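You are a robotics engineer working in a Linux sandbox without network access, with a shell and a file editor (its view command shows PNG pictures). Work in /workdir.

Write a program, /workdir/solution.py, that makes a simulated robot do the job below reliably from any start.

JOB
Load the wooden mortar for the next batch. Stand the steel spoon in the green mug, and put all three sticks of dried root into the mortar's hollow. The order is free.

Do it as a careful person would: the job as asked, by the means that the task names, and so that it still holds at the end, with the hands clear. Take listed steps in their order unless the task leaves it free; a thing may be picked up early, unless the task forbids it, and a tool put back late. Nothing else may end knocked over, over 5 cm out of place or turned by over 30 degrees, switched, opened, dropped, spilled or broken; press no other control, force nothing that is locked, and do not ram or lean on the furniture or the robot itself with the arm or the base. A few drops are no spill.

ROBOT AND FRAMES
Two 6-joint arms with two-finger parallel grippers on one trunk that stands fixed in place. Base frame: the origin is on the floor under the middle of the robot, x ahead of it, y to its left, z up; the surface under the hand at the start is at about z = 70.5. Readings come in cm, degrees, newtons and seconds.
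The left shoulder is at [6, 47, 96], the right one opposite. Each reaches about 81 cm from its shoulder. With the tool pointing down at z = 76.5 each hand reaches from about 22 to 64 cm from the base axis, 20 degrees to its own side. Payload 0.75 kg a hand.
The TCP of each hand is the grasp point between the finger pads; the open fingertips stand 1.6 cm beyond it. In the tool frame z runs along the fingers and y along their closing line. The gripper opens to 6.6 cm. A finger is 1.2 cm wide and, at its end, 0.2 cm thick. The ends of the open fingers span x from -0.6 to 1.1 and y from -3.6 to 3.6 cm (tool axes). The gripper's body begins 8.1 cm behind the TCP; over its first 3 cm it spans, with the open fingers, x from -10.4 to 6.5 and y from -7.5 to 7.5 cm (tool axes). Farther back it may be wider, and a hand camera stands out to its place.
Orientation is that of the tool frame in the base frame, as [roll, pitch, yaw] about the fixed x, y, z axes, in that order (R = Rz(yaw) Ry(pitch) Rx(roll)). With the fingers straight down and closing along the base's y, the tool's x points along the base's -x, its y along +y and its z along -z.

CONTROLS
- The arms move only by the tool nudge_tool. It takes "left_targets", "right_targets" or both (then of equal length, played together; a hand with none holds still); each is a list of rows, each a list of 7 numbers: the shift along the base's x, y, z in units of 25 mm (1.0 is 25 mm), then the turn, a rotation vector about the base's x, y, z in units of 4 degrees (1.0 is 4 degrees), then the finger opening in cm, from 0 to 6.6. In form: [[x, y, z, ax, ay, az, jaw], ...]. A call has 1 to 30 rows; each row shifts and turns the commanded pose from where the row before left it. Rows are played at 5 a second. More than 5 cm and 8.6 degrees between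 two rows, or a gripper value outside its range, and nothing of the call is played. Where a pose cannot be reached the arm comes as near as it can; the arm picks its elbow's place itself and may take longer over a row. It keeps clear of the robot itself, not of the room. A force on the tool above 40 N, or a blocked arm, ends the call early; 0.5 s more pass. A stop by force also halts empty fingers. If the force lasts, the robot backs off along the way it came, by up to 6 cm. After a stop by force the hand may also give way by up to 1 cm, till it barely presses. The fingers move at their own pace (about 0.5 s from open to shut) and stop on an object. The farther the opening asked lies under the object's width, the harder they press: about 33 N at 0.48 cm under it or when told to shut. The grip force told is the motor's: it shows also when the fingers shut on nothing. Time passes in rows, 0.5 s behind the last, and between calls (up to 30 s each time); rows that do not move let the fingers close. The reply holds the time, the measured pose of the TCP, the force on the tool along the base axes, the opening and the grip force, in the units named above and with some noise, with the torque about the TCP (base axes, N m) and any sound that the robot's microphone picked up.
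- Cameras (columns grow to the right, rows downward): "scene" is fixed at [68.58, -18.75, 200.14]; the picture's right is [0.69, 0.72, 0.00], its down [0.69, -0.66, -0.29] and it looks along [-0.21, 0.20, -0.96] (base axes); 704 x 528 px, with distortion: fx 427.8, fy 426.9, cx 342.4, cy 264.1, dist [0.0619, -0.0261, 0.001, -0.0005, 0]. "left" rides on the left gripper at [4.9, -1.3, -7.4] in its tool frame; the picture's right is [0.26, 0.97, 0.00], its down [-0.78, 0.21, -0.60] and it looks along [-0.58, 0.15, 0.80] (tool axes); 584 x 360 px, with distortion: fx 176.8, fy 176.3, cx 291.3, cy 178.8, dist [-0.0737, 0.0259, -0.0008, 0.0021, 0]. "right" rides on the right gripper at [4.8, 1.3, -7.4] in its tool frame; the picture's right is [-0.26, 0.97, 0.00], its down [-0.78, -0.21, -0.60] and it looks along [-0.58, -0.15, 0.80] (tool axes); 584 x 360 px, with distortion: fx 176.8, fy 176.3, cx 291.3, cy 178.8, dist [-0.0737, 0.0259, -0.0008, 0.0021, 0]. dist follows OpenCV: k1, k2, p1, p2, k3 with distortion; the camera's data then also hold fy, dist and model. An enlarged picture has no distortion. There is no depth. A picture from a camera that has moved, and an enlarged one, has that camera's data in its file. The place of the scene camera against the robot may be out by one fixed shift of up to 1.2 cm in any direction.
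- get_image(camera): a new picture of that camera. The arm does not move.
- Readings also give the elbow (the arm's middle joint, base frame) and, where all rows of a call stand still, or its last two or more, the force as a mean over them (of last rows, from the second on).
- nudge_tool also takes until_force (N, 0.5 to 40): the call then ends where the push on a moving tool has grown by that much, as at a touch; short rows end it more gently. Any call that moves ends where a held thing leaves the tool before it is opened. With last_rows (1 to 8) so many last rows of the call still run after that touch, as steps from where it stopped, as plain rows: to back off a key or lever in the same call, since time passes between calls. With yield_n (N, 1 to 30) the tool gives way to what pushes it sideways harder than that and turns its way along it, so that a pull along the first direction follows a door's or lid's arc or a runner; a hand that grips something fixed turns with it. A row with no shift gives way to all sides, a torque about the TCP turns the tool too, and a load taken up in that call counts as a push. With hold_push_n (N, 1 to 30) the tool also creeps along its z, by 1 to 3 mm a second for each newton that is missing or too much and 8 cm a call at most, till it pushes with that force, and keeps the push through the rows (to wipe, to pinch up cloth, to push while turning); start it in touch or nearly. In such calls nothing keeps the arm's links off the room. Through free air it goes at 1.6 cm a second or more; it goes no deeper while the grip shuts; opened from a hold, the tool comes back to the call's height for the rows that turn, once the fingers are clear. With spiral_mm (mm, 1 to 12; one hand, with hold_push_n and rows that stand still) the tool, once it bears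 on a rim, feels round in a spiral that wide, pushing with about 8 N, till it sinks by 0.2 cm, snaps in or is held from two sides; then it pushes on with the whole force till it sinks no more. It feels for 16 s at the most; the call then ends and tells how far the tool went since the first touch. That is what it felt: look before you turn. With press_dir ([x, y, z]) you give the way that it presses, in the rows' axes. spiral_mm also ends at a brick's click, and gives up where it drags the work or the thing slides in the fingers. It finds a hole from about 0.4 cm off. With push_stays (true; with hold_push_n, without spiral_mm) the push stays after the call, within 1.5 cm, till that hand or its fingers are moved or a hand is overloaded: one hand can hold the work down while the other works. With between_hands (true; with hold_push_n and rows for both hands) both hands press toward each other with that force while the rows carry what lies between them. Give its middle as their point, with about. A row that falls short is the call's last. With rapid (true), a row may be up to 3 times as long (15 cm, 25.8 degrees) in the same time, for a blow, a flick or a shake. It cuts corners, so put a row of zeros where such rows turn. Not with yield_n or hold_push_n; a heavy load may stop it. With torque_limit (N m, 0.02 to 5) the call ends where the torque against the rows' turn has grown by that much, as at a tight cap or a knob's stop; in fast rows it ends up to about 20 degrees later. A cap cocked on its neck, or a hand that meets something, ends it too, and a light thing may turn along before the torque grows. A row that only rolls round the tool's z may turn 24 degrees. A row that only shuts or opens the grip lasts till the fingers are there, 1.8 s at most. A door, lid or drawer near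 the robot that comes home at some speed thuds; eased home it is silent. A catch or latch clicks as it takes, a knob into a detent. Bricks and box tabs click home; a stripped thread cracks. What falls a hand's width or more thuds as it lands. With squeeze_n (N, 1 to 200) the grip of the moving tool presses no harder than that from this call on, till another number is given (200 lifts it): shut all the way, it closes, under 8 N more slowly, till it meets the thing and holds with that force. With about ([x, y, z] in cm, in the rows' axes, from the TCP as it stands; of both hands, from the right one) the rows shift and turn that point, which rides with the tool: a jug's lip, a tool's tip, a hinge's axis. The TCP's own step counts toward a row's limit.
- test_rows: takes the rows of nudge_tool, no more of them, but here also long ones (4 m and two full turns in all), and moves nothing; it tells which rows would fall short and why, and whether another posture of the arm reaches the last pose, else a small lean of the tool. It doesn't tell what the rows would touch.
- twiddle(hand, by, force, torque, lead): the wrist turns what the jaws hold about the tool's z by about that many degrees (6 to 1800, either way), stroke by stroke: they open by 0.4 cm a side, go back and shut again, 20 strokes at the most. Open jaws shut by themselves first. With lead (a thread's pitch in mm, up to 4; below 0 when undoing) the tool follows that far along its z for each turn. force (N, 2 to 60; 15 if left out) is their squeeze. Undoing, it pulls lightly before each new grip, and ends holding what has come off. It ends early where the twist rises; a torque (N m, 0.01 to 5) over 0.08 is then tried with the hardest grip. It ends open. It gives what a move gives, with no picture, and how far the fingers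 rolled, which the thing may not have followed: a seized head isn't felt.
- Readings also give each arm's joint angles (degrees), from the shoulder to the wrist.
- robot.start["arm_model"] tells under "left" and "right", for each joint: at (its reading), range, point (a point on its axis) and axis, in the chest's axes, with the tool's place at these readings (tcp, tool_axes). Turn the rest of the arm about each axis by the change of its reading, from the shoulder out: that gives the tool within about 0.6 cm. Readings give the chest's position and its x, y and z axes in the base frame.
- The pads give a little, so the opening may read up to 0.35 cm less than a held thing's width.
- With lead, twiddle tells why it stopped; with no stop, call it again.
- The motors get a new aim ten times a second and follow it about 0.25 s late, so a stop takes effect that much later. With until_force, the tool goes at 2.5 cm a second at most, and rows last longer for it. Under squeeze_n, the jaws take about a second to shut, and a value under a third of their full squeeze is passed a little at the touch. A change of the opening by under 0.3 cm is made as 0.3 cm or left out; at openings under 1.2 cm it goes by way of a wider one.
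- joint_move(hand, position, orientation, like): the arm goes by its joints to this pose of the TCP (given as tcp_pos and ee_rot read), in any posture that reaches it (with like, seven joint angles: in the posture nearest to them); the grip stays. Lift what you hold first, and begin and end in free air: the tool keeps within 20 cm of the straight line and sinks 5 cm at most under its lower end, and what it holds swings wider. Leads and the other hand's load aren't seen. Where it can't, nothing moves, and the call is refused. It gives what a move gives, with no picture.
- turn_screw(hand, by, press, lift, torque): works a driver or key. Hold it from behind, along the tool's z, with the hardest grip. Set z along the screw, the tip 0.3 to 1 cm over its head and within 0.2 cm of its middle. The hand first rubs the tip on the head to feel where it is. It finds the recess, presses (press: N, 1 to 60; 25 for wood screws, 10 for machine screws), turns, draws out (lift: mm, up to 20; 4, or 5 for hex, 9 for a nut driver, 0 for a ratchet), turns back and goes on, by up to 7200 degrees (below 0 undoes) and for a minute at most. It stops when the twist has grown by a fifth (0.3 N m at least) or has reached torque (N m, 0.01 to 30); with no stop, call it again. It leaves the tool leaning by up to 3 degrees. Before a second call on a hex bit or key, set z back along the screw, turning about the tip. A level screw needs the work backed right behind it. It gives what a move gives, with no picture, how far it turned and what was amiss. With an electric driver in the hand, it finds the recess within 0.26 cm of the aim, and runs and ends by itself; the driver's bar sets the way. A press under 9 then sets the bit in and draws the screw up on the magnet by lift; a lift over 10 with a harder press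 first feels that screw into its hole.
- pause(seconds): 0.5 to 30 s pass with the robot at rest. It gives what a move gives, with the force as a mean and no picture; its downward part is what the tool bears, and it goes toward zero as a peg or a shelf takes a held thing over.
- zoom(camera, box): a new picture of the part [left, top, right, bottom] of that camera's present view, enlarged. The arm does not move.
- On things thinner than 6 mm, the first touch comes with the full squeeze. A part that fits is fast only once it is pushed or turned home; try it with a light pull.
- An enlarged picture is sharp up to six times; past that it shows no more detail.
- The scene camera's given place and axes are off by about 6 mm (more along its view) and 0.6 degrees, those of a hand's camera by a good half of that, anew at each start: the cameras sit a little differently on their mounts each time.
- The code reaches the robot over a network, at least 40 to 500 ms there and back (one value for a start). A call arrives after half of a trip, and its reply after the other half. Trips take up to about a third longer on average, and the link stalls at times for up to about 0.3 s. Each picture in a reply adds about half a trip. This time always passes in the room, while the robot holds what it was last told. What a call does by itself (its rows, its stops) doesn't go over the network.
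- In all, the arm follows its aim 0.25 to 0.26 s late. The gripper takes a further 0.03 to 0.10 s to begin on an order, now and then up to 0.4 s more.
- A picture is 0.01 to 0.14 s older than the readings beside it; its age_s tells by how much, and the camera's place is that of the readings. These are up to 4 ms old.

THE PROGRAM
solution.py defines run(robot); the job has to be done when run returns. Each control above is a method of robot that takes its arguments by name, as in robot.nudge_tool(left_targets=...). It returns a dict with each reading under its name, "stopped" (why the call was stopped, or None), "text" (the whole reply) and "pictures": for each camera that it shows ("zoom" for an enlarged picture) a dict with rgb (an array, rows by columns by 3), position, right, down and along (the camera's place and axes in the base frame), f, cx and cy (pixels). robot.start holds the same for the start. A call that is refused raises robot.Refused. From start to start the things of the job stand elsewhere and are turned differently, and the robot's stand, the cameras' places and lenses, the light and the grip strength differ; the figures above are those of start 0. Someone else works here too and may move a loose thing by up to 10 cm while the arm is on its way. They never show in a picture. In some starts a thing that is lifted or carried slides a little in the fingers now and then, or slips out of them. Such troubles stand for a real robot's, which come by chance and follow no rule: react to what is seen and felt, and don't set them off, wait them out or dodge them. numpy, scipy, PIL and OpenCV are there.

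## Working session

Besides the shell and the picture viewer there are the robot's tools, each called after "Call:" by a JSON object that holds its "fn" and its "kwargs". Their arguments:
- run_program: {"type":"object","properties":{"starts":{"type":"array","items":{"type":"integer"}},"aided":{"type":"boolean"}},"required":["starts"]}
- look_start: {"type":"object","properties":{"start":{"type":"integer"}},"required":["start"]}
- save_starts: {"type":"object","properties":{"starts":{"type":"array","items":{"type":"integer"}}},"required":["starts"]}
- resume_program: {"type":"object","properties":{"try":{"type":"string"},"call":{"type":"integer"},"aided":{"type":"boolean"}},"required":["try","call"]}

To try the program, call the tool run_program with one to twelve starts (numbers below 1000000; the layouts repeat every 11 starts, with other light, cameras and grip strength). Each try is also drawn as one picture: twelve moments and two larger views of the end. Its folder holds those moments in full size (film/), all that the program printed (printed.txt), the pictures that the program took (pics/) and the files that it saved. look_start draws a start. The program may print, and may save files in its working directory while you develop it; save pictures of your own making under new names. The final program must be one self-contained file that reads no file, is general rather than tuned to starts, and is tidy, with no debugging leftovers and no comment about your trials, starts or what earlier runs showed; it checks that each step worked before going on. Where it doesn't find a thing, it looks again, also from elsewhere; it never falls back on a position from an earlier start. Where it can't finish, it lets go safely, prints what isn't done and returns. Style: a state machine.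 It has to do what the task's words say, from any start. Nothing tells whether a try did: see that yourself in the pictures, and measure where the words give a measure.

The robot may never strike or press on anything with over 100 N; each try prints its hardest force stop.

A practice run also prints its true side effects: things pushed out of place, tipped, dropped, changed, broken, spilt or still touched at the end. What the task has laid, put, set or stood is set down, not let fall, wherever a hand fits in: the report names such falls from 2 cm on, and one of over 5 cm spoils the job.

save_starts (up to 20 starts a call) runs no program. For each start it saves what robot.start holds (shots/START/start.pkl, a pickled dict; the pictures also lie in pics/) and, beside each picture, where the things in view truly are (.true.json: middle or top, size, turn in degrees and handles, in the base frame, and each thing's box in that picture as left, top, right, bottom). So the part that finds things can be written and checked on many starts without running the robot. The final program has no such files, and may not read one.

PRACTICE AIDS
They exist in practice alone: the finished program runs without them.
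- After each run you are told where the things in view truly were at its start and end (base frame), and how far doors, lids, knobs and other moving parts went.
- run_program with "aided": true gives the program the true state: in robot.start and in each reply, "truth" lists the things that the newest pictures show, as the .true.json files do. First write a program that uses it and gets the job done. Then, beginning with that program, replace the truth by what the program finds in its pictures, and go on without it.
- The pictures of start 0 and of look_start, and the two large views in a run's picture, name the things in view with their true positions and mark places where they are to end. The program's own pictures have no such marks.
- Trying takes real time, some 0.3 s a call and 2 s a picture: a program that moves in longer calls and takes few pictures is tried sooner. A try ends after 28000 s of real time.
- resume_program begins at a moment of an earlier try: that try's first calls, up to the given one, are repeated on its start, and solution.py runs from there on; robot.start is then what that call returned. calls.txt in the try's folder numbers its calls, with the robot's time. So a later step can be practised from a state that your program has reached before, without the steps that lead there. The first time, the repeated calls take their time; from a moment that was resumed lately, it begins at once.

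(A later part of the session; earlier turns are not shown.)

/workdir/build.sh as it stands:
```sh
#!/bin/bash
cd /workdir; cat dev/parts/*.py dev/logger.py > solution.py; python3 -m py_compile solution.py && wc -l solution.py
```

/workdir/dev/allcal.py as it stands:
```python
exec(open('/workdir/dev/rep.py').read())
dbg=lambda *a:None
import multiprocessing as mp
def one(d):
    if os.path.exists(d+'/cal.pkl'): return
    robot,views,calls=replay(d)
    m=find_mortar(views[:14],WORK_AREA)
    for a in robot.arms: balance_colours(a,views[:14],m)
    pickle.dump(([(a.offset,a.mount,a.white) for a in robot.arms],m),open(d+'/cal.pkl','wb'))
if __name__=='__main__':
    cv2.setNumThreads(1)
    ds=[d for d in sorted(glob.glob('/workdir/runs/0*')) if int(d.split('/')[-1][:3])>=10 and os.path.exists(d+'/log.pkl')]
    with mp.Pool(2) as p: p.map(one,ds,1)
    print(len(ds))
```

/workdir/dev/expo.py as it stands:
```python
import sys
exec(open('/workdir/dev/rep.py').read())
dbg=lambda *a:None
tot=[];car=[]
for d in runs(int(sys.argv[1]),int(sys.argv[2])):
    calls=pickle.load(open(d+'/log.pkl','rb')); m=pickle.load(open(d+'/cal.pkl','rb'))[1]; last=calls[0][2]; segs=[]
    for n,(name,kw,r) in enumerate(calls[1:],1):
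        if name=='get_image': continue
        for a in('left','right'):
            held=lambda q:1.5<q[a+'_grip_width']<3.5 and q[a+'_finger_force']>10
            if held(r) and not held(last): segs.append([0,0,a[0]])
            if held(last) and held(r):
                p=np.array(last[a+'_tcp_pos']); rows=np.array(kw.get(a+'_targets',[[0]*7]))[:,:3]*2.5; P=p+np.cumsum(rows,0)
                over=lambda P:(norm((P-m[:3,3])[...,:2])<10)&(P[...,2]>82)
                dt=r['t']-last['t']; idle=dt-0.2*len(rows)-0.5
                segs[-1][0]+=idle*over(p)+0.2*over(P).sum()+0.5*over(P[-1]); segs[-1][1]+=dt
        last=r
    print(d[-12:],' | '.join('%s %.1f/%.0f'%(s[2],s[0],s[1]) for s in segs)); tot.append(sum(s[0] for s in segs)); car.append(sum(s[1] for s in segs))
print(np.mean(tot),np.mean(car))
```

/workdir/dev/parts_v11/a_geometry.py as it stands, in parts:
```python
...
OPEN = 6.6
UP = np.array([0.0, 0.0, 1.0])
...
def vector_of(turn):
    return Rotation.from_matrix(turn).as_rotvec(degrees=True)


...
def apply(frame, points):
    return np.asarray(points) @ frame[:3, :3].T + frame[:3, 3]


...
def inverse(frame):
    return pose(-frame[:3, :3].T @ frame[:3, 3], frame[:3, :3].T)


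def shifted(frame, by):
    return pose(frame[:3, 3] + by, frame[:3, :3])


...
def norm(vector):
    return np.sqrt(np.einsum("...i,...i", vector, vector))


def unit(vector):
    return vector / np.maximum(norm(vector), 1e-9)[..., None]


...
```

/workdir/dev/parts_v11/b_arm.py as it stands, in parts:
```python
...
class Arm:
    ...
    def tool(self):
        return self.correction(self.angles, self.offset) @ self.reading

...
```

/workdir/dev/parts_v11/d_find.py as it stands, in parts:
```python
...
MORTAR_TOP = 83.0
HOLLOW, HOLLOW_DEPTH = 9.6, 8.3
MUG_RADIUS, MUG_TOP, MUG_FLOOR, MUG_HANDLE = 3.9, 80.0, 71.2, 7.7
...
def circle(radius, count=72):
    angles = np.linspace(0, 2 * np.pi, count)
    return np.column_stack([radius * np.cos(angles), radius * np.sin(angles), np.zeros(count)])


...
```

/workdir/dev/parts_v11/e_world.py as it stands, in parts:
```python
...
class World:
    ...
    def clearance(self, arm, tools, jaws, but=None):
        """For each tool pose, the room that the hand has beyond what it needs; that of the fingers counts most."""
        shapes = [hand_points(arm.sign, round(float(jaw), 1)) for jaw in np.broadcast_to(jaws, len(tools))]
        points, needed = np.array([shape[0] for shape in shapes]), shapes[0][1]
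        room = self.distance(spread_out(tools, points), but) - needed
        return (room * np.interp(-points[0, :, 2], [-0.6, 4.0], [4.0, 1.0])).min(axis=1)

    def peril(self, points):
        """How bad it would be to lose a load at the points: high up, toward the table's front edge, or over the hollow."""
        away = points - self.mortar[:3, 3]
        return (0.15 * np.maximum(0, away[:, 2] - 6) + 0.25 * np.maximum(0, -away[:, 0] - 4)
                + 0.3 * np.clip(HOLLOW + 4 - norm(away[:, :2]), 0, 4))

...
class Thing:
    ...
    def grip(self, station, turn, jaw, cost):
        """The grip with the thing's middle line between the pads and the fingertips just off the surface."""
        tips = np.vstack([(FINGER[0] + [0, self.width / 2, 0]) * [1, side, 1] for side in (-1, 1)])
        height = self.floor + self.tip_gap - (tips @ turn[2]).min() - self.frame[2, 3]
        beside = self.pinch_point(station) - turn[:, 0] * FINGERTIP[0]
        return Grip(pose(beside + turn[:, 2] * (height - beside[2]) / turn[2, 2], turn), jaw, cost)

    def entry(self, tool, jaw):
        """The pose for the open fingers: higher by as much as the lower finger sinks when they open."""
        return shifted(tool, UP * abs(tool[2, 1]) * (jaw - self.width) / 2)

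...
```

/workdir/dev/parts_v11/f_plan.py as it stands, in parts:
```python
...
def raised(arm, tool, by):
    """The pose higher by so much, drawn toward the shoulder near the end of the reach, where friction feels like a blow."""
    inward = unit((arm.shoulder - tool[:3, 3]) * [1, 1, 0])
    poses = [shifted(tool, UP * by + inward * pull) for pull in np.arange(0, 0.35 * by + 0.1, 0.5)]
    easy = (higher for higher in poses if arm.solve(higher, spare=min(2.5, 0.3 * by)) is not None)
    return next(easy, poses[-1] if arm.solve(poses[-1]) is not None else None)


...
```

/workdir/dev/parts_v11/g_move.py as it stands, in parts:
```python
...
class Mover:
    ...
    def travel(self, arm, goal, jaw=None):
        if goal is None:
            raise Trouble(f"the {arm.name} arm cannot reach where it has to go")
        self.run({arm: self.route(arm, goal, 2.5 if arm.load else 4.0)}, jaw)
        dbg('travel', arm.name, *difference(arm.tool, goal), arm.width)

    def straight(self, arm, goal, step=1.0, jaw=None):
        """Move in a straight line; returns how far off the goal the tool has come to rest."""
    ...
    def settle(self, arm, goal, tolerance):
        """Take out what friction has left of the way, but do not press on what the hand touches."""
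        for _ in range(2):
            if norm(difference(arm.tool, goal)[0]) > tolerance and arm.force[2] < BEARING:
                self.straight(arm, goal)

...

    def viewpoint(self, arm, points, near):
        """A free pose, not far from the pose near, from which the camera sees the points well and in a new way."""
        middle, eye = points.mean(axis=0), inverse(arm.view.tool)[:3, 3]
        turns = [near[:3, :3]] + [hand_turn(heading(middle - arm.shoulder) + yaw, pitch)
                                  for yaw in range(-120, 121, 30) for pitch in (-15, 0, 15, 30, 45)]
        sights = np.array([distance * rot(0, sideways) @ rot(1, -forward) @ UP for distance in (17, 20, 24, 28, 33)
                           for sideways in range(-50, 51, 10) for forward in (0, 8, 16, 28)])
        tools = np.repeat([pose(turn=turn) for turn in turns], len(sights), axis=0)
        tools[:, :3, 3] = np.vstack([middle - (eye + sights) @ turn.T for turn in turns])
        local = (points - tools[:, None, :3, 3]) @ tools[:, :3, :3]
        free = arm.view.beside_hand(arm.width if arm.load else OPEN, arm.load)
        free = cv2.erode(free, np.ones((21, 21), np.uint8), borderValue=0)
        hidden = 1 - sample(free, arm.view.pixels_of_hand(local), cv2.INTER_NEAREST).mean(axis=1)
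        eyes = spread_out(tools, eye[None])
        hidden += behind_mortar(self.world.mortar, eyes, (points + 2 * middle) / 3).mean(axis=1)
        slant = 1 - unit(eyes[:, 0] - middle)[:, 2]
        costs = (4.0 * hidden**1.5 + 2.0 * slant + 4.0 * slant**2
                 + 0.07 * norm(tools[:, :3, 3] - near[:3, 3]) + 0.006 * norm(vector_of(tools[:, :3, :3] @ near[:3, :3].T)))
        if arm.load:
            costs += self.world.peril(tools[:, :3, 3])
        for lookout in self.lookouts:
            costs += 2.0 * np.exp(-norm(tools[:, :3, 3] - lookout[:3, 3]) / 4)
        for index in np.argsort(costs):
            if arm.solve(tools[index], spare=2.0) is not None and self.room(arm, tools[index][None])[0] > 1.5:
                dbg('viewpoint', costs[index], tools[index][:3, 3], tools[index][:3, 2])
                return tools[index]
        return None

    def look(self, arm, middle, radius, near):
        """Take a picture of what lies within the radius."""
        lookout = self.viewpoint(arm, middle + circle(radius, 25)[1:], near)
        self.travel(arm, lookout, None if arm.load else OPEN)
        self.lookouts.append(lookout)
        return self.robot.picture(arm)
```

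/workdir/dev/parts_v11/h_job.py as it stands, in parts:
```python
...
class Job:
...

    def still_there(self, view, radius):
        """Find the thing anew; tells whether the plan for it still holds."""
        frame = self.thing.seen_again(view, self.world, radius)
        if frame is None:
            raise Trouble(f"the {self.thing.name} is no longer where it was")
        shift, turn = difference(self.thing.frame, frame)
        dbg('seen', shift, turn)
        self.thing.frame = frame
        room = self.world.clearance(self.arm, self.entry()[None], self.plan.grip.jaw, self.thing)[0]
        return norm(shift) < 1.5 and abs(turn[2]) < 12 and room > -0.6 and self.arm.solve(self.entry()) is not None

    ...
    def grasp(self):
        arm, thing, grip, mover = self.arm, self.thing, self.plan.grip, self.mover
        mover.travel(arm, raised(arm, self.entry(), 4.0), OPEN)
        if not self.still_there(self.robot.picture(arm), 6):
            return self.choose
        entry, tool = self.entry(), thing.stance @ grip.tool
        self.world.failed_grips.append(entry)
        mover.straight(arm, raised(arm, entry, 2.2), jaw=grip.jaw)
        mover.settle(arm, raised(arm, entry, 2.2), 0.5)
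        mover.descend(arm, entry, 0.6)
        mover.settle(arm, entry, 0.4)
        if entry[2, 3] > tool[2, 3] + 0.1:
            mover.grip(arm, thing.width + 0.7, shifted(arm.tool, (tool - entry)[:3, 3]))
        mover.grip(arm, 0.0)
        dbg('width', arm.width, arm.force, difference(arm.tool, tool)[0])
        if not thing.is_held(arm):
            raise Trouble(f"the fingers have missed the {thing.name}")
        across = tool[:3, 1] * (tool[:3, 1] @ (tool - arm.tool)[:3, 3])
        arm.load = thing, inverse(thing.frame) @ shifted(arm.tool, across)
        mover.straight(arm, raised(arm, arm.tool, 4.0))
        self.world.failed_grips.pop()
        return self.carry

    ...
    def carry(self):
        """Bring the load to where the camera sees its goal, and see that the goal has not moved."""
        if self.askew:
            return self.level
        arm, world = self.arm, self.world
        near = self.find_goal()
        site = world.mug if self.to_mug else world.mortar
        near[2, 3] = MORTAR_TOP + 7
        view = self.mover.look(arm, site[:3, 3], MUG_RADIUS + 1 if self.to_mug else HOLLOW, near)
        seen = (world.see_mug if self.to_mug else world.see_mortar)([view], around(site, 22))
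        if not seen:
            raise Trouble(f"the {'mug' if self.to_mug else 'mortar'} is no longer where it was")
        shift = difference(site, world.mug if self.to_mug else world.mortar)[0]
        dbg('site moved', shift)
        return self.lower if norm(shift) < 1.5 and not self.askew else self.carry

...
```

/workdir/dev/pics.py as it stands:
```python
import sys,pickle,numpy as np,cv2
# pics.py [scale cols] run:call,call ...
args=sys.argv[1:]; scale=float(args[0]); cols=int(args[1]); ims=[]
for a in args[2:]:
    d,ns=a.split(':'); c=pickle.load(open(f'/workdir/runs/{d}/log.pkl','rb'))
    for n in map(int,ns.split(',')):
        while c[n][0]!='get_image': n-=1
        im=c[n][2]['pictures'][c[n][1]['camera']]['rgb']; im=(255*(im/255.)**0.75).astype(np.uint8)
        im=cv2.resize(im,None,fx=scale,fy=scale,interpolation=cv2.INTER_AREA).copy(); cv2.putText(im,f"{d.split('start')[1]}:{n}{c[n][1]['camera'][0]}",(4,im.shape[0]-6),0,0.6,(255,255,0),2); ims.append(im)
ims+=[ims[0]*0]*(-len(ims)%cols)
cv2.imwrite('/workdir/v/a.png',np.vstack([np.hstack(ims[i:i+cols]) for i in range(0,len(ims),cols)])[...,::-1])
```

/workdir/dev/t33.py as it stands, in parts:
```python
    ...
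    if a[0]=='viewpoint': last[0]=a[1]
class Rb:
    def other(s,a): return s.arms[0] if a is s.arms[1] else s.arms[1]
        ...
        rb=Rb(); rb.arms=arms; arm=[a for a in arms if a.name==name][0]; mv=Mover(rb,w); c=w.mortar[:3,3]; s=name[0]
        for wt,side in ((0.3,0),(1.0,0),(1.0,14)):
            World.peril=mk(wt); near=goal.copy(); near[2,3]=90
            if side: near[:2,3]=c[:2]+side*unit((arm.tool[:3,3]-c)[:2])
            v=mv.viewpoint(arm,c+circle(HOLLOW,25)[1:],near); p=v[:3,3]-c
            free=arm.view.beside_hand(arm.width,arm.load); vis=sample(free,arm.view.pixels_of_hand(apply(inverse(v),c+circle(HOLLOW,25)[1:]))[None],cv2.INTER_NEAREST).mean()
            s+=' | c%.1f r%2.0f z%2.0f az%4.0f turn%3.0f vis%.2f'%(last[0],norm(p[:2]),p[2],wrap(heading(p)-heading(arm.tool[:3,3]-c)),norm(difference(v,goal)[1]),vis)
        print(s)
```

```bash
cd /workdir && python3 - <<'E'
s=open('dev/t33.py').read()
s=s.replace("for wt,side in ((0.3,0),(1.0,0),(1.0,14)):","for wt,side,tw,dw in ((1.0,16,0.012,0.07),(1.0,18,0.02,0.1)):\n            TW[0]=tw; TW[1]=dw")
s=s.replace("class Rb:","""TW=[0,0]
src=open('/workdir/dev/parts/g_move.py').read().replace('0.006 * norm(vector_of','TW[0] * norm(vector_of').replace('0.07 * norm(tools','TW[1] * norm(tools'); exec(src)
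class Rb:""")
s=s.replace("s+=' | c%.1f","e=apply(v,inverse(arm.view.tool)[:3,3])-c; s+=' |sl%3.0f'%np.degrees(np.arccos(unit(e)[2])); s+=' c%.1f")
open('dev/t34.py','w').write(s)
E
OMP_NUM_THREADS=1 python3 dev/t34.py
```

```text
r |sl 40 c5.2 r13 z11 az 135 turn  0 vis0.46 |sl 43 c5.6 r14 z10 az -14 turn  3 vis0.42
l |sl 47 c2.9 r20 z10 az -45 turn  0 vis1.00 |sl 47 c3.4 r20 z10 az -45 turn  0 vis1.00
l |sl 54 c4.0 r17 z10 az  -4 turn 33 vis0.54 |sl 54 c4.4 r17 z10 az  -4 turn 33 vis0.54
l |sl 39 c3.0 r15 z10 az -12 turn 16 vis0.58 |sl 39 c3.4 r15 z10 az -12 turn 16 vis0.58
l |sl 39 c3.2 r15 z10 az   2 turn 41 vis0.58 |sl 39 c3.7 r15 z10 az   2 turn 41 vis0.58
l |sl 49 c3.5 r17 z 7 az   4 turn111 vis0.71 |sl 39 c4.3 r15 z10 az -23 turn 50 vis0.58
l |sl 51 c3.8 r15 z 9 az -21 turn  0 vis0.50 |sl 51 c4.0 r15 z 9 az -21 turn  0 vis0.50
r |sl 41 c3.4 r14 z11 az -10 turn 29 vis0.58 |sl 41 c3.9 r14 z11 az -10 turn 29 vis0.58
l |sl 42 c3.9 r14 z 9 az  -3 turn 59 vis0.46 |sl 58 c4.2 r23 z14 az  -7 turn  0 vis1.00
l |sl 39 c3.5 r15 z10 az  -2 turn 52 vis0.58 |sl 39 c4.1 r15 z10 az  -2 turn 52 vis0.58
r |sl 40 c5.0 r15 z 8 az 117 turn 32 vis0.42 |sl 40 c5.9 r13 z11 az 101 turn  0 vis0.50
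l |sl 48 c2.1 r20 z10 az   4 turn  0 vis1.00 |sl 48 c2.1 r20 z10 az   4 turn  0 vis1.00
l |sl 41 c3.4 r14 z11 az   3 turn 45 vis0.67 |sl 41 c4.0 r14 z11 az   3 turn 45 vis0.67
r |sl 56 c4.6 r17 z 9 az  22 turn  7 vis0.50 |sl 56 c4.9 r17 z 9 az  22 turn  7 vis0.50
l |sl 57 c3.2 r16 z 7 az  -0 turn  0 vis0.58 |sl 57 c3.3 r16 z 7 az  -0 turn  0 vis0.58
l |sl 40 c3.7 r14 z11 az -34 turn  1 vis0.54 |sl 40 c4.1 r14 z11 az -34 turn  1 vis0.54
l |sl 49 c2.7 r16 z 7 az  -5 turn  0 vis0.54 |sl 49 c2.9 r16 z 7 az  -5 turn  0 vis0.54
l |sl 48 c3.4 r16 z 8 az   7 turn 42 vis0.58 |sl 48 c3.9 r16 z 8 az   7 turn 42 vis0.58
l |sl 52 c4.0 r15 z 9 az -25 turn  6 vis0.46 |sl 52 c4.3 r15 z 9 az -25 turn  6 vis0.46
l |sl 46 c3.4 r17 z11 az  -4 turn 18 vis0.54 |sl 46 c3.7 r17 z11 az  -4 turn 18 vis0.54
l |sl 56 c4.5 r15 z 6 az  -3 turn 61 vis0.38 |sl 65 c4.9 r16 z 6 az -11 turn  4 vis0.42
l |sl 51 c4.0 r15 z 9 az -13 turn  0 vis0.46 |sl 51 c4.3 r15 z 9 az -13 turn  0 vis0.46
l |sl 42 c3.9 r14 z 9 az -11 turn 51 vis0.42 |sl 59 c4.5 r16 z 8 az  -9 turn  0 vis0.46
r |sl 48 c4.1 r16 z 8 az -48 turn 31 vis0.54 |sl 41 c4.6 r14 z11 az -23 turn  2 vis0.50
r |sl 48 c4.1 r16 z 8 az -48 turn 32 vis0.54 |sl 49 c4.6 r17 z 7 az -29 turn 16 vis0.67
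r |sl 40 c4.1 r15 z10 az -35 turn 15 vis0.50 |sl 40 c4.6 r15 z10 az -35 turn 15 vis0.50
r |sl 40 c4.3 r14 z11 az   0 turn  0 vis0.58 |sl 40 c4.5 r14 z11 az   0 turn  0 vis0.58
r |sl 41 c4.3 r14 z11 az   0 turn  0 vis0.58 |sl 41 c4.5 r14 z11 az   0 turn  0 vis0.58
r |sl 56 c4.6 r17 z 9 az -27 turn 37 vis0.62 |sl 52 c4.9 r16 z 7 az   2 turn  0 vis0.58
r |sl 39 c4.7 r15 z10 az  92 turn 37 vis0.54 |sl 39 c5.9 r15 z10 az  92 turn 37 vis0.54
l |sl 48 c3.9 r13 z 5 az  -9 turn 77 vis0.54 |sl 40 c4.5 r15 z10 az -44 turn  0 vis0.46
l |sl 42 c4.0 r14 z 9 az  -1 turn 65 vis0.42 |sl 52 c4.4 r15 z 9 az -13 turn 14 vis0.42
r |sl 46 c4.4 r14 z11 az -27 turn 36 vis0.58 |sl 41 c4.9 r14 z11 az  -9 turn  3 vis0.54
r |sl 46 c4.4 r14 z11 az -41 turn 37 vis0.58 |sl 41 c4.8 r14 z11 az -19 turn  0 vis0.58
r |sl 46 c4.5 r14 z11 az -34 turn 37 vis0.58 |sl 41 c4.8 r14 z11 az -16 turn  4 vis0.54
```

```bash
cd /workdir && python3 - <<'E'
import re
def sub(p,a,b):
    s=open(p).read(); assert s.count(a)==1,(p,a,s.count(a)); open(p,'w').write(s.replace(a,b))
h='dev/parts/h_job.py'; g='dev/parts/g_move.py'; e='dev/parts/e_world.py'
sub(h,'''    def still_there(self, view, radius):''','''    def above(self, tool, by):
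        """The pose so high over a grip. Near a wall the hand comes and goes on the side that it leans to."""
        across = tool[:3, 1]
        ways = UP, (UP - across * across[2]) / (1 - across[2]**2)
        room = self.world.clearance(self.arm, np.array([shifted(tool, 4.0 * way) for way in ways]), OPEN, self.thing)
        return raised(self.arm, shifted(tool, by * (ways[np.argmax(np.minimum(room, 4.0))] - UP)), by)

    def still_there(self, view, radius):''')
sub(h,"mover.travel(arm, raised(arm, self.entry(), 4.0), OPEN)","mover.travel(arm, self.above(self.entry(), 4.0), OPEN)")
sub(h,'''        mover.straight(arm, raised(arm, entry, 2.2), jaw=grip.jaw)
        mover.settle(arm, raised(arm, entry, 2.2), 0.5)''','''        mover.straight(arm, self.above(entry, 2.2), jaw=grip.jaw)
        mover.settle(arm, self.above(entry, 2.2), 0.5)''')
sub(h,'''        mover.straight(arm, raised(arm, arm.tool, 4.0))
        self.world.failed_grips.pop()''','''        mover.straight(arm, self.above(arm.tool, 4.0))
        self.world.failed_grips.pop()''')
sub(h,'''        near[2, 3] = MORTAR_TOP + 7
        view = self.mover.look(arm, site[:3, 3], MUG_RADIUS + 1 if self.to_mug else HOLLOW, near)
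''','''        near[2, 3] = MORTAR_TOP + 7
        to_hollow = not (self.to_mug or self.plan.relay)
        if to_hollow:
            # A stick must not hang high over the hollow, so the look is taken on the way there.
            near[:2, 3] = site[:2, 3] + (HOLLOW + 8) * unit((arm.tool - site)[:2, 3])
        view = self.mover.look(arm, site[:3, 3], MUG_RADIUS + 1 if self.to_mug else HOLLOW, near, 2.5 if to_hollow else 1.0)
''')
sub(g,'''    def viewpoint(self, arm, points, near):
        """A free pose, not far from the pose near, from which the camera sees the points well and in a new way."""''','''    def viewpoint(self, arm, points, near, pull):
        """A free pose, drawn toward near by pull, from which the camera sees the points well and in a new way."""''')
sub(g,'''        costs = (4.0 * hidden**1.5 + 2.0 * slant + 4.0 * slant**2
                 + 0.07 * norm(tools[:, :3, 3] - near[:3, 3]) + 0.006 * norm(vector_of(tools[:, :3, :3] @ near[:3, :3].T)))
''','''        detour = 0.07 * norm(tools[:, :3, 3] - near[:3, 3]) + 0.006 * norm(vector_of(tools[:, :3, :3] @ near[:3, :3].T))
        costs = 4.0 * hidden**1.5 + 2.0 * slant + 4.0 * slant**2 + pull * detour
''')
sub(g,'''    def look(self, arm, middle, radius, near):''','''    def look(self, arm, middle, radius, near, pull=1.0):''')
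sub(g,"middle + circle(radius, 25)[1:], near)","middle + circle(radius, 25)[1:], near, pull)")
sub(e,"+ 0.3 * np.clip(HOLLOW + 4","+ 0.8 * np.clip(HOLLOW + 4")
s=open('dev/t33.py').read()
s=s.replace("for wt,side in ((0.3,0),(1.0,0),(1.0,14)):","for wt,side,pl in ((0.8,17.6,2),(0.8,17.6,2.5),(0.8,17.6,3)):").replace("[1:],near)","[1:],near,pl)")
s=s.replace("s+=' | c%.1f","e=apply(v,inverse(arm.view.tool)[:3,3])-c; s+=' |sl%3.0f'%np.degrees(np.arccos(unit(e)[2])); s+=' c%.1f")
open('dev/t34.py','w').write(s)
E
OMP_NUM_THREADS=1 python3 dev/t34.py | sed 's/ c[0-9.]* / /g'
```

```text
r |sl 52 r17 z 7 az -12 turn  0 vis0.54 |sl 52 r17 z 7 az -12 turn  0 vis0.54 |sl 52 r17 z 7 az -12 turn  0 vis0.54
l |sl 49 r17 z 7 az  10 turn 77 vis0.67 |sl 49 r17 z 7 az  10 turn 77 vis0.67 |sl 49 r17 z 7 az  10 turn 77 vis0.67
l |sl 54 r17 z10 az  -4 turn 33 vis0.54 |sl 54 r17 z10 az  -4 turn 33 vis0.54 |sl 54 r17 z10 az  -4 turn 33 vis0.54
l |sl 39 r15 z10 az -12 turn 16 vis0.58 |sl 39 r15 z10 az -12 turn 16 vis0.58 |sl 39 r15 z10 az -12 turn 16 vis0.58
l |sl 39 r15 z10 az   2 turn 41 vis0.58 |sl 39 r15 z10 az   2 turn 41 vis0.58 |sl 39 r15 z10 az   2 turn 41 vis0.58
l |sl 49 r17 z 7 az   4 turn111 vis0.71 |sl 49 r17 z 7 az   4 turn111 vis0.71 |sl 49 r17 z 7 az   4 turn111 vis0.71
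l |sl 39 r15 z10 az  14 turn 63 vis0.58 |sl 51 r15 z 9 az -21 turn  0 vis0.50 |sl 51 r15 z 9 az -21 turn  0 vis0.50
r |sl 41 r14 z11 az -10 turn 29 vis0.58 |sl 41 r14 z11 az -10 turn 29 vis0.58 |sl 52 r17 z 7 az   2 turn 29 vis0.58
l |sl 54 r17 z10 az  -8 turn 26 vis0.54 |sl 54 r17 z10 az  -8 turn 26 vis0.54 |sl 54 r17 z10 az  -8 turn 26 vis0.54
l |sl 39 r15 z10 az  -2 turn 52 vis0.58 |sl 39 r15 z10 az  -2 turn 52 vis0.58 |sl 39 r15 z10 az  -2 turn 52 vis0.58
r |sl 40 r13 z11 az  69 turn 32 vis0.50 |sl 48 r13 z 5 az   4 turn 60 vis0.50 |sl 48 r16 z 8 az   6 turn 60 vis0.58
l |sl 48 r20 z10 az   4 turn  0 vis1.00 |sl 48 r20 z10 az   4 turn  0 vis1.00 |sl 48 r20 z10 az   4 turn  0 vis1.00
l |sl 48 r16 z 8 az  -3 turn 51 vis0.58 |sl 48 r16 z 8 az  -3 turn 51 vis0.58 |sl 48 r16 z 8 az  -3 turn 51 vis0.58
r |sl 56 r17 z 9 az  22 turn  7 vis0.50 |sl 56 r17 z 9 az  22 turn  7 vis0.50 |sl 56 r17 z 9 az  22 turn  7 vis0.50
l |sl 57 r16 z 7 az  -0 turn  0 vis0.58 |sl 57 r16 z 7 az  -0 turn  0 vis0.58 |sl 57 r16 z 7 az  -0 turn  0 vis0.58
l |sl 40 r14 z11 az  -4 turn 31 vis0.54 |sl 40 r14 z11 az  -4 turn 31 vis0.54 |sl 40 r14 z11 az  -4 turn 31 vis0.54
l |sl 49 r16 z 7 az  -5 turn  0 vis0.54 |sl 49 r16 z 7 az  -5 turn  0 vis0.54 |sl 49 r16 z 7 az  -5 turn  0 vis0.54
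l |sl 48 r16 z 8 az   7 turn 42 vis0.58 |sl 48 r16 z 8 az   7 turn 42 vis0.58 |sl 52 r16 z 7 az   0 turn 44 vis0.58
l |sl 48 r16 z 8 az  -1 turn116 vis0.58 |sl 52 r15 z 9 az   5 turn 36 vis0.46 |sl 52 r15 z 9 az   5 turn 36 vis0.46
l |sl 46 r17 z11 az  -4 turn 18 vis0.54 |sl 46 r17 z11 az  -4 turn 18 vis0.54 |sl 59 r18 z 7 az -11 turn  0 vis0.54
l |sl 56 r17 z 7 az   1 turn 61 vis0.38 |sl 56 r17 z 7 az   1 turn 61 vis0.38 |sl 56 r17 z 7 az   1 turn 61 vis0.38
l |sl 52 r15 z 9 az -10 turn  2 vis0.42 |sl 52 r15 z 9 az -10 turn  2 vis0.42 |sl 52 r15 z 9 az -10 turn  2 vis0.42
l |sl 42 r14 z 9 az -11 turn 51 vis0.42 |sl 42 r14 z 9 az -11 turn 51 vis0.42 |sl 59 r16 z 8 az  -9 turn  0 vis0.46
r |sl 41 r14 z11 az -23 turn  2 vis0.50 |sl 41 r14 z11 az -23 turn  2 vis0.50 |sl 52 r16 z 7 az -13 turn  0 vis0.54
r |sl 49 r17 z 7 az -29 turn 16 vis0.67 |sl 49 r17 z 7 az -29 turn 16 vis0.67 |sl 52 r16 z 7 az -13 turn  0 vis0.54
r |sl 40 r15 z10 az -35 turn 15 vis0.50 |sl 41 r14 z11 az -24 turn  2 vis0.50 |sl 41 r14 z11 az -24 turn  2 vis0.50
r |sl 40 r14 z11 az   0 turn  0 vis0.58 |sl 40 r14 z11 az   0 turn  0 vis0.58 |sl 40 r14 z11 az   0 turn  0 vis0.58
r |sl 41 r14 z11 az   0 turn  0 vis0.58 |sl 41 r14 z11 az   0 turn  0 vis0.58 |sl 41 r14 z11 az   0 turn  0 vis0.58
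r |sl 52 r16 z 7 az   2 turn  0 vis0.58 |sl 52 r16 z 7 az   2 turn  0 vis0.58 |sl 52 r16 z 7 az   2 turn  0 vis0.58
r |sl 48 r14 z 5 az -16 turn 30 vis0.58 |sl 48 r14 z 5 az -16 turn 30 vis0.58 |sl 48 r14 z 5 az -16 turn 30 vis0.58
l |sl 49 r17 z 7 az  -0 turn 77 vis0.62 |sl 49 r17 z 7 az  -0 turn 77 vis0.62 |sl 49 r17 z 7 az  -0 turn 77 vis0.62
l |sl 42 r14 z 9 az  -1 turn 65 vis0.42 |sl 42 r14 z 9 az  -1 turn 65 vis0.42 |sl 52 r15 z 9 az -13 turn 14 vis0.42
r |sl 46 r14 z11 az -27 turn 36 vis0.58 |sl 41 r14 z11 az  -9 turn  3 vis0.54 |sl 41 r14 z11 az  -9 turn  3 vis0.54
r |sl 41 r14 z11 az -19 turn  0 vis0.58 |sl 41 r14 z11 az -19 turn  0 vis0.58 |sl 41 r14 z11 az -19 turn  0 vis0.58
r |sl 41 r14 z11 az -16 turn  4 vis0.54 |sl 41 r14 z11 az -16 turn  4 vis0.54 |sl 41 r14 z11 az -16 turn  4 vis0.54
```

```bash
cd /workdir && sed -i 's/2.5 if to_hollow else 1.0/3.0 if to_hollow else 1.0/' dev/parts/h_job.py && ./build.sh
```

```text
1627 solution.py
```

Call:
{"fn": "run_program", "kwargs": {"starts": [77,78,79,80,82,84], "aided": true}}

```text
start 77: the program ran to its end; ended at 297 s after 180 calls; force stops 0; side effects: none; picture: runs/021_start77/film.png
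truly, at the start (base frame, cm): steel spoon middle [42.7, -24.2, 83.8], turned -102.0 degrees; mug middle [40.3, -49.7, 75.2], turned -86.0 degrees; phone stand middle [77.0, 61.4, 89.5], turned 22.0 degrees; stick of dried root middle [28.7, 18.5, 71.6], turned -77.0 degrees; wooden mortar middle [35.5, -13.0, 76.7], turned -102.0 degrees; stick of dried root middle [42.0, 19.0, 71.7], turned -90.0 degrees; stick of dried root middle [38.3, 44.4, 71.6], turned -150.0 degrees
truly, at the end (base frame, cm): steel spoon middle [40.4, -50.6, 78.8], turned 91.0 degrees; mug middle [40.3, -49.7, 75.2], turned -86.0 degrees; phone stand middle [77.0, 61.4, 89.5], turned 22.0 degrees; stick of dried root middle [33.4, -11.7, 78.0], turned -74.0 degrees; wooden mortar middle [35.5, -13.0, 76.7], turned -102.0 degrees; stick of dried root middle [38.3, -12.3, 77.4], turned -79.0 degrees; stick of dried root middle [35.3, -13.1, 75.9], turned 54.0 degrees; blue pail middle [63.3, 40.3, 80.4], turned -90.0 degrees; white dosing cup middle [68.2, 36.4, 74.1], turned -90.0 degrees
truly, parts that move: bristles of the flat brush turns from -45 (shut) to 45 (open) degrees: 1.3 at the start, 1.3 to 1.3 on the way, 1.3 at the end; upper pole of the phone stand slides from 0 (shut) to 200 (open) mm: -0 at the start, -0 to -0 on the way, -0 at the end; right leg of the small tripod turns from 0 (shut) to 40 (open) degrees: -0 at the start, -0 to -0 on the way, -0 at the end; left leg of the small tripod turns from 0 (shut) to 40 (open) degrees: 0 at the start, 0 to 0 on the way, 0 at the end
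grasp: stopped in row 5 (left hand): the held thing left the tool; the commanded pose is now the measured one
Done.

start 78: the program ran to its end; ended at 410 s after 231 calls; force stops 0; side effects: none; picture: runs/021_start78/film.png
truly, at the start (base frame, cm): steel spoon middle [43.3, -22.1, 83.8], turned -133.0 degrees; mug middle [38.7, -42.8, 75.2], turned -103.0 degrees; phone stand middle [83.9, 78.5, 89.5], turned -5.0 degrees; stick of dried root middle [37.6, 25.9, 71.6], turned 129.0 degrees; wooden mortar middle [42.9, -8.7, 76.7], turned -133.0 degrees; stick of dried root middle [47.3, 28.2, 71.7], turned 61.0 degrees; stick of dried root middle [39.3, 36.9, 71.6], turned -179.0 degrees
truly, at the end (base frame, cm): steel spoon middle [53.1, -22.9, 71.4], turned -120.0 degrees; mug middle [38.7, -42.8, 75.2], turned -103.0 degrees; phone stand middle [83.9, 78.5, 89.5], turned -5.0 degrees; stick of dried root middle [45.2, -5.8, 78.0], turned -43.0 degrees; wooden mortar middle [42.9, -8.7, 76.7], turned -133.0 degrees; stick of dried root middle [41.6, -7.6, 77.9], turned -39.0 degrees; stick of dried root middle [42.8, -8.9, 75.9], turned -134.0 degrees; blue pail middle [68.3, 45.3, 80.4], turned -90.0 degrees; white dosing cup middle [73.2, 41.4, 74.1], turned -90.0 degrees
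truly, parts that move: bristles of the flat brush turns from -45 (shut) to 45 (open) degrees: 1.3 at the start, 1.3 to 1.3 on the way, 1.3 at the end
carry: stopped in row 7 (right hand): the held thing left the tool; the commanded pose is now the measured one
grasp: stopped in row 4 (left hand): the held thing left the tool; the commanded pose is now the measured one
carry: stopped in row 1 (left hand): the held thing left the tool; the commanded pose is now the measured one
Not done: the spoon does not stand in the mug

start 79: the program ran to its end; ended at 216 s after 130 calls; force stops 0; side effects: none; picture: runs/021_start79/film.png
truly, at the start (base frame, cm): steel spoon middle [33.5, -1.2, 83.8], turned 179.0 degrees; mug middle [41.6, -32.3, 75.2], turned 52.0 degrees; phone stand middle [78.2, 72.7, 89.5], turned -19.0 degrees; stick of dried root middle [32.5, 36.8, 71.6], turned 175.0 degrees; wooden mortar middle [43.1, 8.1, 76.7], turned 179.0 degrees; stick of dried root middle [35.8, 25.3, 71.7], turned -168.0 degrees; stick of dried root middle [44.0, 47.2, 71.6], turned 86.0 degrees; blue pail middle [63.3, 45.3, 80.4], turned -90.0 degrees
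truly, at the end (base frame, cm): steel spoon middle [39.8, -31.1, 78.8], turned -74.0 degrees; mug middle [41.6, -32.3, 75.2], turned 52.0 degrees; phone stand middle [78.2, 72.7, 89.5], turned -19.0 degrees; stick of dried root middle [43.8, 9.9, 76.5], turned 136.0 degrees; wooden mortar middle [43.1, 8.1, 76.7], turned 179.0 degrees; stick of dried root middle [41.2, 5.1, 77.9], turned 168.0 degrees; stick of dried root middle [42.0, 7.3, 76.0], turned -43.0 degrees; blue pail middle [63.3, 45.3, 80.4], turned -90.0 degrees; white dosing cup middle [68.2, 41.4, 74.1], turned -90.0 degrees
truly, parts that move: bristles of the flat brush turns from -45 (shut) to 45 (open) degrees: 1.3 at the start, 1.3 to 1.3 on the way, 1.3 at the end
Done.

start 80: the program ran to its end; ended at 348 s after 184 calls; force stops 0; side effects: none; picture: runs/021_start80/film.png
truly, at the start (base frame, cm): steel spoon middle [51.1, 5.6, 83.8], turned 16.0 degrees; mug middle [41.3, -31.9, 75.2], turned -87.0 degrees; phone stand middle [94.8, 66.8, 89.5], turned 39.0 degrees; stick of dried root middle [44.1, 26.3, 71.6], turned -70.0 degrees; wooden mortar middle [44.4, -6.0, 76.7], turned 16.0 degrees; stick of dried root middle [50.8, 19.5, 71.7], turned 85.0 degrees; stick of dried root middle [44.7, 40.5, 71.6], turned -96.0 degrees
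truly, at the end (base frame, cm): steel spoon middle [43.9, -30.5, 78.8], turned 171.0 degrees; mug middle [41.3, -31.9, 75.2], turned -87.0 degrees; phone stand middle [94.8, 66.8, 89.5], turned 39.0 degrees; stick of dried root middle [43.0, -5.8, 77.9], turned -37.0 degrees; wooden mortar middle [44.4, -6.0, 76.7], turned 16.0 degrees; stick of dried root middle [45.4, -3.1, 77.9], turned 154.0 degrees; stick of dried root middle [44.6, -6.7, 76.0], turned 47.0 degrees; blue pail middle [73.3, 40.3, 80.4], turned -90.0 degrees
truly, parts that move: bristles of the flat brush turns from -45 (shut) to 45 (open) degrees: 1.3 at the start, 1.3 to 1.3 on the way, 1.3 at the end
grasp: stopped in row 4 (right hand): the held thing left the tool; the commanded pose is now the measured one
Done.

start 82: the program ran to its end; ended at 333 s after 182 calls; force stops 0; side effects: none; picture: runs/021_start82/film.png
truly, at the start (base frame, cm): steel spoon middle [49.8, -13.6, 83.8], turned -8.0 degrees; mug middle [44.9, -51.3, 75.2], turned -141.0 degrees; phone stand middle [83.3, 66.4, 89.5], turned -21.0 degrees; stick of dried root middle [39.1, 14.6, 71.6], turned -53.0 degrees; wooden mortar middle [39.0, -21.4, 76.7], turned -9.0 degrees; stick of dried root middle [50.3, 14.1, 71.7], turned 89.0 degrees; stick of dried root middle [46.5, 27.3, 71.6], turned 70.0 degrees
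truly, at the end (base frame, cm): steel spoon middle [46.9, -47.6, 78.8], turned -101.0 degrees; mug middle [44.9, -51.3, 75.2], turned -141.0 degrees; phone stand middle [83.3, 66.4, 89.5], turned -21.0 degrees; stick of dried root middle [40.9, -22.9, 76.7], turned 38.0 degrees; wooden mortar middle [39.0, -21.4, 76.7], turned -9.0 degrees; stick of dried root middle [36.9, -18.7, 76.6], turned 36.0 degrees; stick of dried root middle [38.7, -21.1, 76.0], turned -145.0 degrees; blue pail middle [68.3, 35.3, 80.4], turned -90.0 degrees; white dosing cup middle [73.2, 31.4, 74.1], turned -90.0 degrees
truly, parts that move: bristles of the flat brush turns from -45 (shut) to 45 (open) degrees: 1.3 at the start, 1.3 to 1.3 on the way, 1.3 at the end
Done.

start 84: the program ran to its end; ended at 306 s after 176 calls; force stops 0; side effects: none; picture: runs/021_start84/film.png
truly, at the start (base frame, cm): steel spoon middle [38.9, -20.9, 83.8], turned -159.0 degrees; mug middle [46.2, -43.8, 75.2], turned -22.0 degrees; phone stand middle [88.8, 55.1, 89.5], turned -83.0 degrees; stick of dried root middle [35.0, 21.5, 71.6], turned 136.0 degrees; wooden mortar middle [44.5, -8.8, 76.7], turned -159.0 degrees; stick of dried root middle [47.9, 21.4, 71.7], turned 122.0 degrees; stick of dried root middle [40.2, 37.7, 71.6], turned 102.0 degrees
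truly, at the end (base frame, cm): steel spoon middle [44.7, -46.4, 79.3], turned 92.0 degrees; mug middle [46.2, -43.8, 75.2], turned -22.0 degrees; phone stand middle [88.8, 55.1, 89.5], turned -83.0 degrees; stick of dried root middle [44.1, -7.7, 77.8], turned -59.0 degrees; wooden mortar middle [44.5, -8.8, 76.7], turned -159.0 degrees; stick of dried root middle [41.5, -9.8, 78.0], turned 127.0 degrees; stick of dried root middle [44.6, -9.3, 75.9], turned 48.0 degrees; blue pail middle [68.3, 40.3, 80.4], turned -90.0 degrees; white dosing cup middle [73.2, 36.4, 74.1], turned -90.0 degrees
truly, parts that move: bristles of the flat brush turns from -45 (shut) to 45 (open) degrees: 1.3 at the start, 1.3 to 1.3 on the way, 1.3 at the end; right leg of the small tripod turns from 0 (shut) to 40 (open) degrees: -0 at the start, -0 to -0 on the way, -0 at the end; left leg of the small tripod turns from 0 (shut) to 40 (open) degrees: 0 at the start, 0 to 0 on the way, 0 at the end
grasp: the stick of root is no longer where it was
Done.
```

```bash
cd /workdir && OMP_NUM_THREADS=1 python3 dev/allcal.py | tail -1; grep -E "^\[[0-9]+\] (spoon|leaning|plan|TROUBLE|== s)" runs/021_start78/notes.txt | cut -c1-150 | head -50; python3 dev/expo.py 21 21; python3 dev/pics.py 0.62 3 021_start78:39,40,43,46,49,52,55,57,60
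```

```text
80
[0] == survey
[21] leaning [0.04 0.07 0.09 0.06]
[21] leaning [0.12 0.11 0.12 0.11]
[21] spoon 83.0 [0.62 0.66 0.57 0.31 0.43 0.34 0.58 0.55 0.5 ]
[21] plan spoon [ 42.57 -22.57  84.02] right False 0.8243122845931066 [ 0.17 -0.   -0.98]
[32] TROUBLE stopped in row 7 (right hand): the held thing left the tool; the commanded pose is now the measured one
[33] == survey
[55] leaning [0.15 0.04 0.11 0.01]
[55] leaning [0.1  0.07 0.12 0.08]
[55] spoon 83.0 [0.43 0.43 0.4  0.41 0.39 0.39 0.42 0.41 0.4 ]
[55] leaning [0.18 0.12 0.22 0.13]
[55] spoon 70.5 [0.74 0.76 0.74 0.48 0.48 0.47 0.48 0.45 0.43]
[55] plan stick of root [39.4  36.6  71.65] left True 1.6839886674842663 [-0.24 -0.17 -0.96]
[65] TROUBLE stopped in row 4 (left hand): the held thing left the tool; the commanded pose is now the measured one
[69] == survey
[91] leaning [0.03 0.06 0.11 0.1 ]
[91] leaning [0.07 0.12 0.09 0.08]
[91] spoon 83.0 [0.44 0.43 0.41 0.41 0.4  0.41 0.43 0.42 0.41]
[91] leaning [0.12 0.18 0.11 0.17]
[91] spoon 70.5 [0.73 0.76 0.74 0.47 0.47 0.46 0.48 0.45 0.43]
[91] plan stick of root [37.   35.8  71.65] left True 1.6200672479528393 [ 0.47 -0.   -0.88]
[101] TROUBLE stopped in row 1 (left hand): the held thing left the tool; the commanded pose is now the measured one
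[105] == survey
[127] leaning [0.06 0.07 0.09 0.03]
[127] leaning [0.08 0.1  0.04 0.1 ]
[127] spoon 83.0 [0.41 0.4  0.4  0.42 0.44 0.39 0.43 0.42 0.41]
[127] leaning [0.19 0.13 0.12 0.12]
[127] spoon 70.5 [0.72 0.76 0.74 0.47 0.47 0.47 0.48 0.45 0.44]
[127] plan stick of root [38.   35.4  71.65] left True 1.630513672657188 [ 0.47 -0.   -0.88]
[147] plan stick of root [ 29.21 -15.45  84.49] right False 0.7167099885131021 [ 0.  0. -1.]
[168] plan stick of root [47.   27.6  71.65] left False 2.360729991769729 [ 0.47 -0.   -0.88]
[187] plan stick of root [37.6  25.6  71.65] left False 3.3152460170812055 [ 0.41  0.16 -0.9 ]
[209] == survey
[231] leaning [0.06 0.04 0.12 0.07]
[231] leaning [ 0.08 -0.05 -0.09  0.12]
[231] spoon 83.0 [0.44 0.44 0.42 0.4  0.39 0.39 0.37 0.37 0.33]
[231] leaning [0.31 0.29 0.31 0.31]
[231] spoon 70.5 [0.73 0.76 0.74 0.47 0.47 0.46 0.47 0.45 0.43]
/021_start77 l 0.0/0 | l 0.0/19 | r 1.2/11 | l 3.2/13 | l 3.0/13
/021_start78 l 0.0/0 | l 0.0/0 | l 0.0/20 | r 1.4/13 | l 0.9/12 | l 3.9/15
/021_start79 l 1.6/15 | l 1.9/12 | l 3.9/12
/021_start80 l 0.0/21 | r 1.4/11 | l 2.2/11 | l 2.1/12
/021_start82 l 0.0/23 | r 1.4/11 | l 0.0/19 | r 1.8/10 | l 0.0/24 | r 3.0/11
/021_start84 l 0.0/15 | r 1.6/11 | l 8.7/25 | l 4.4/13
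7.933333333333334 62.15
```

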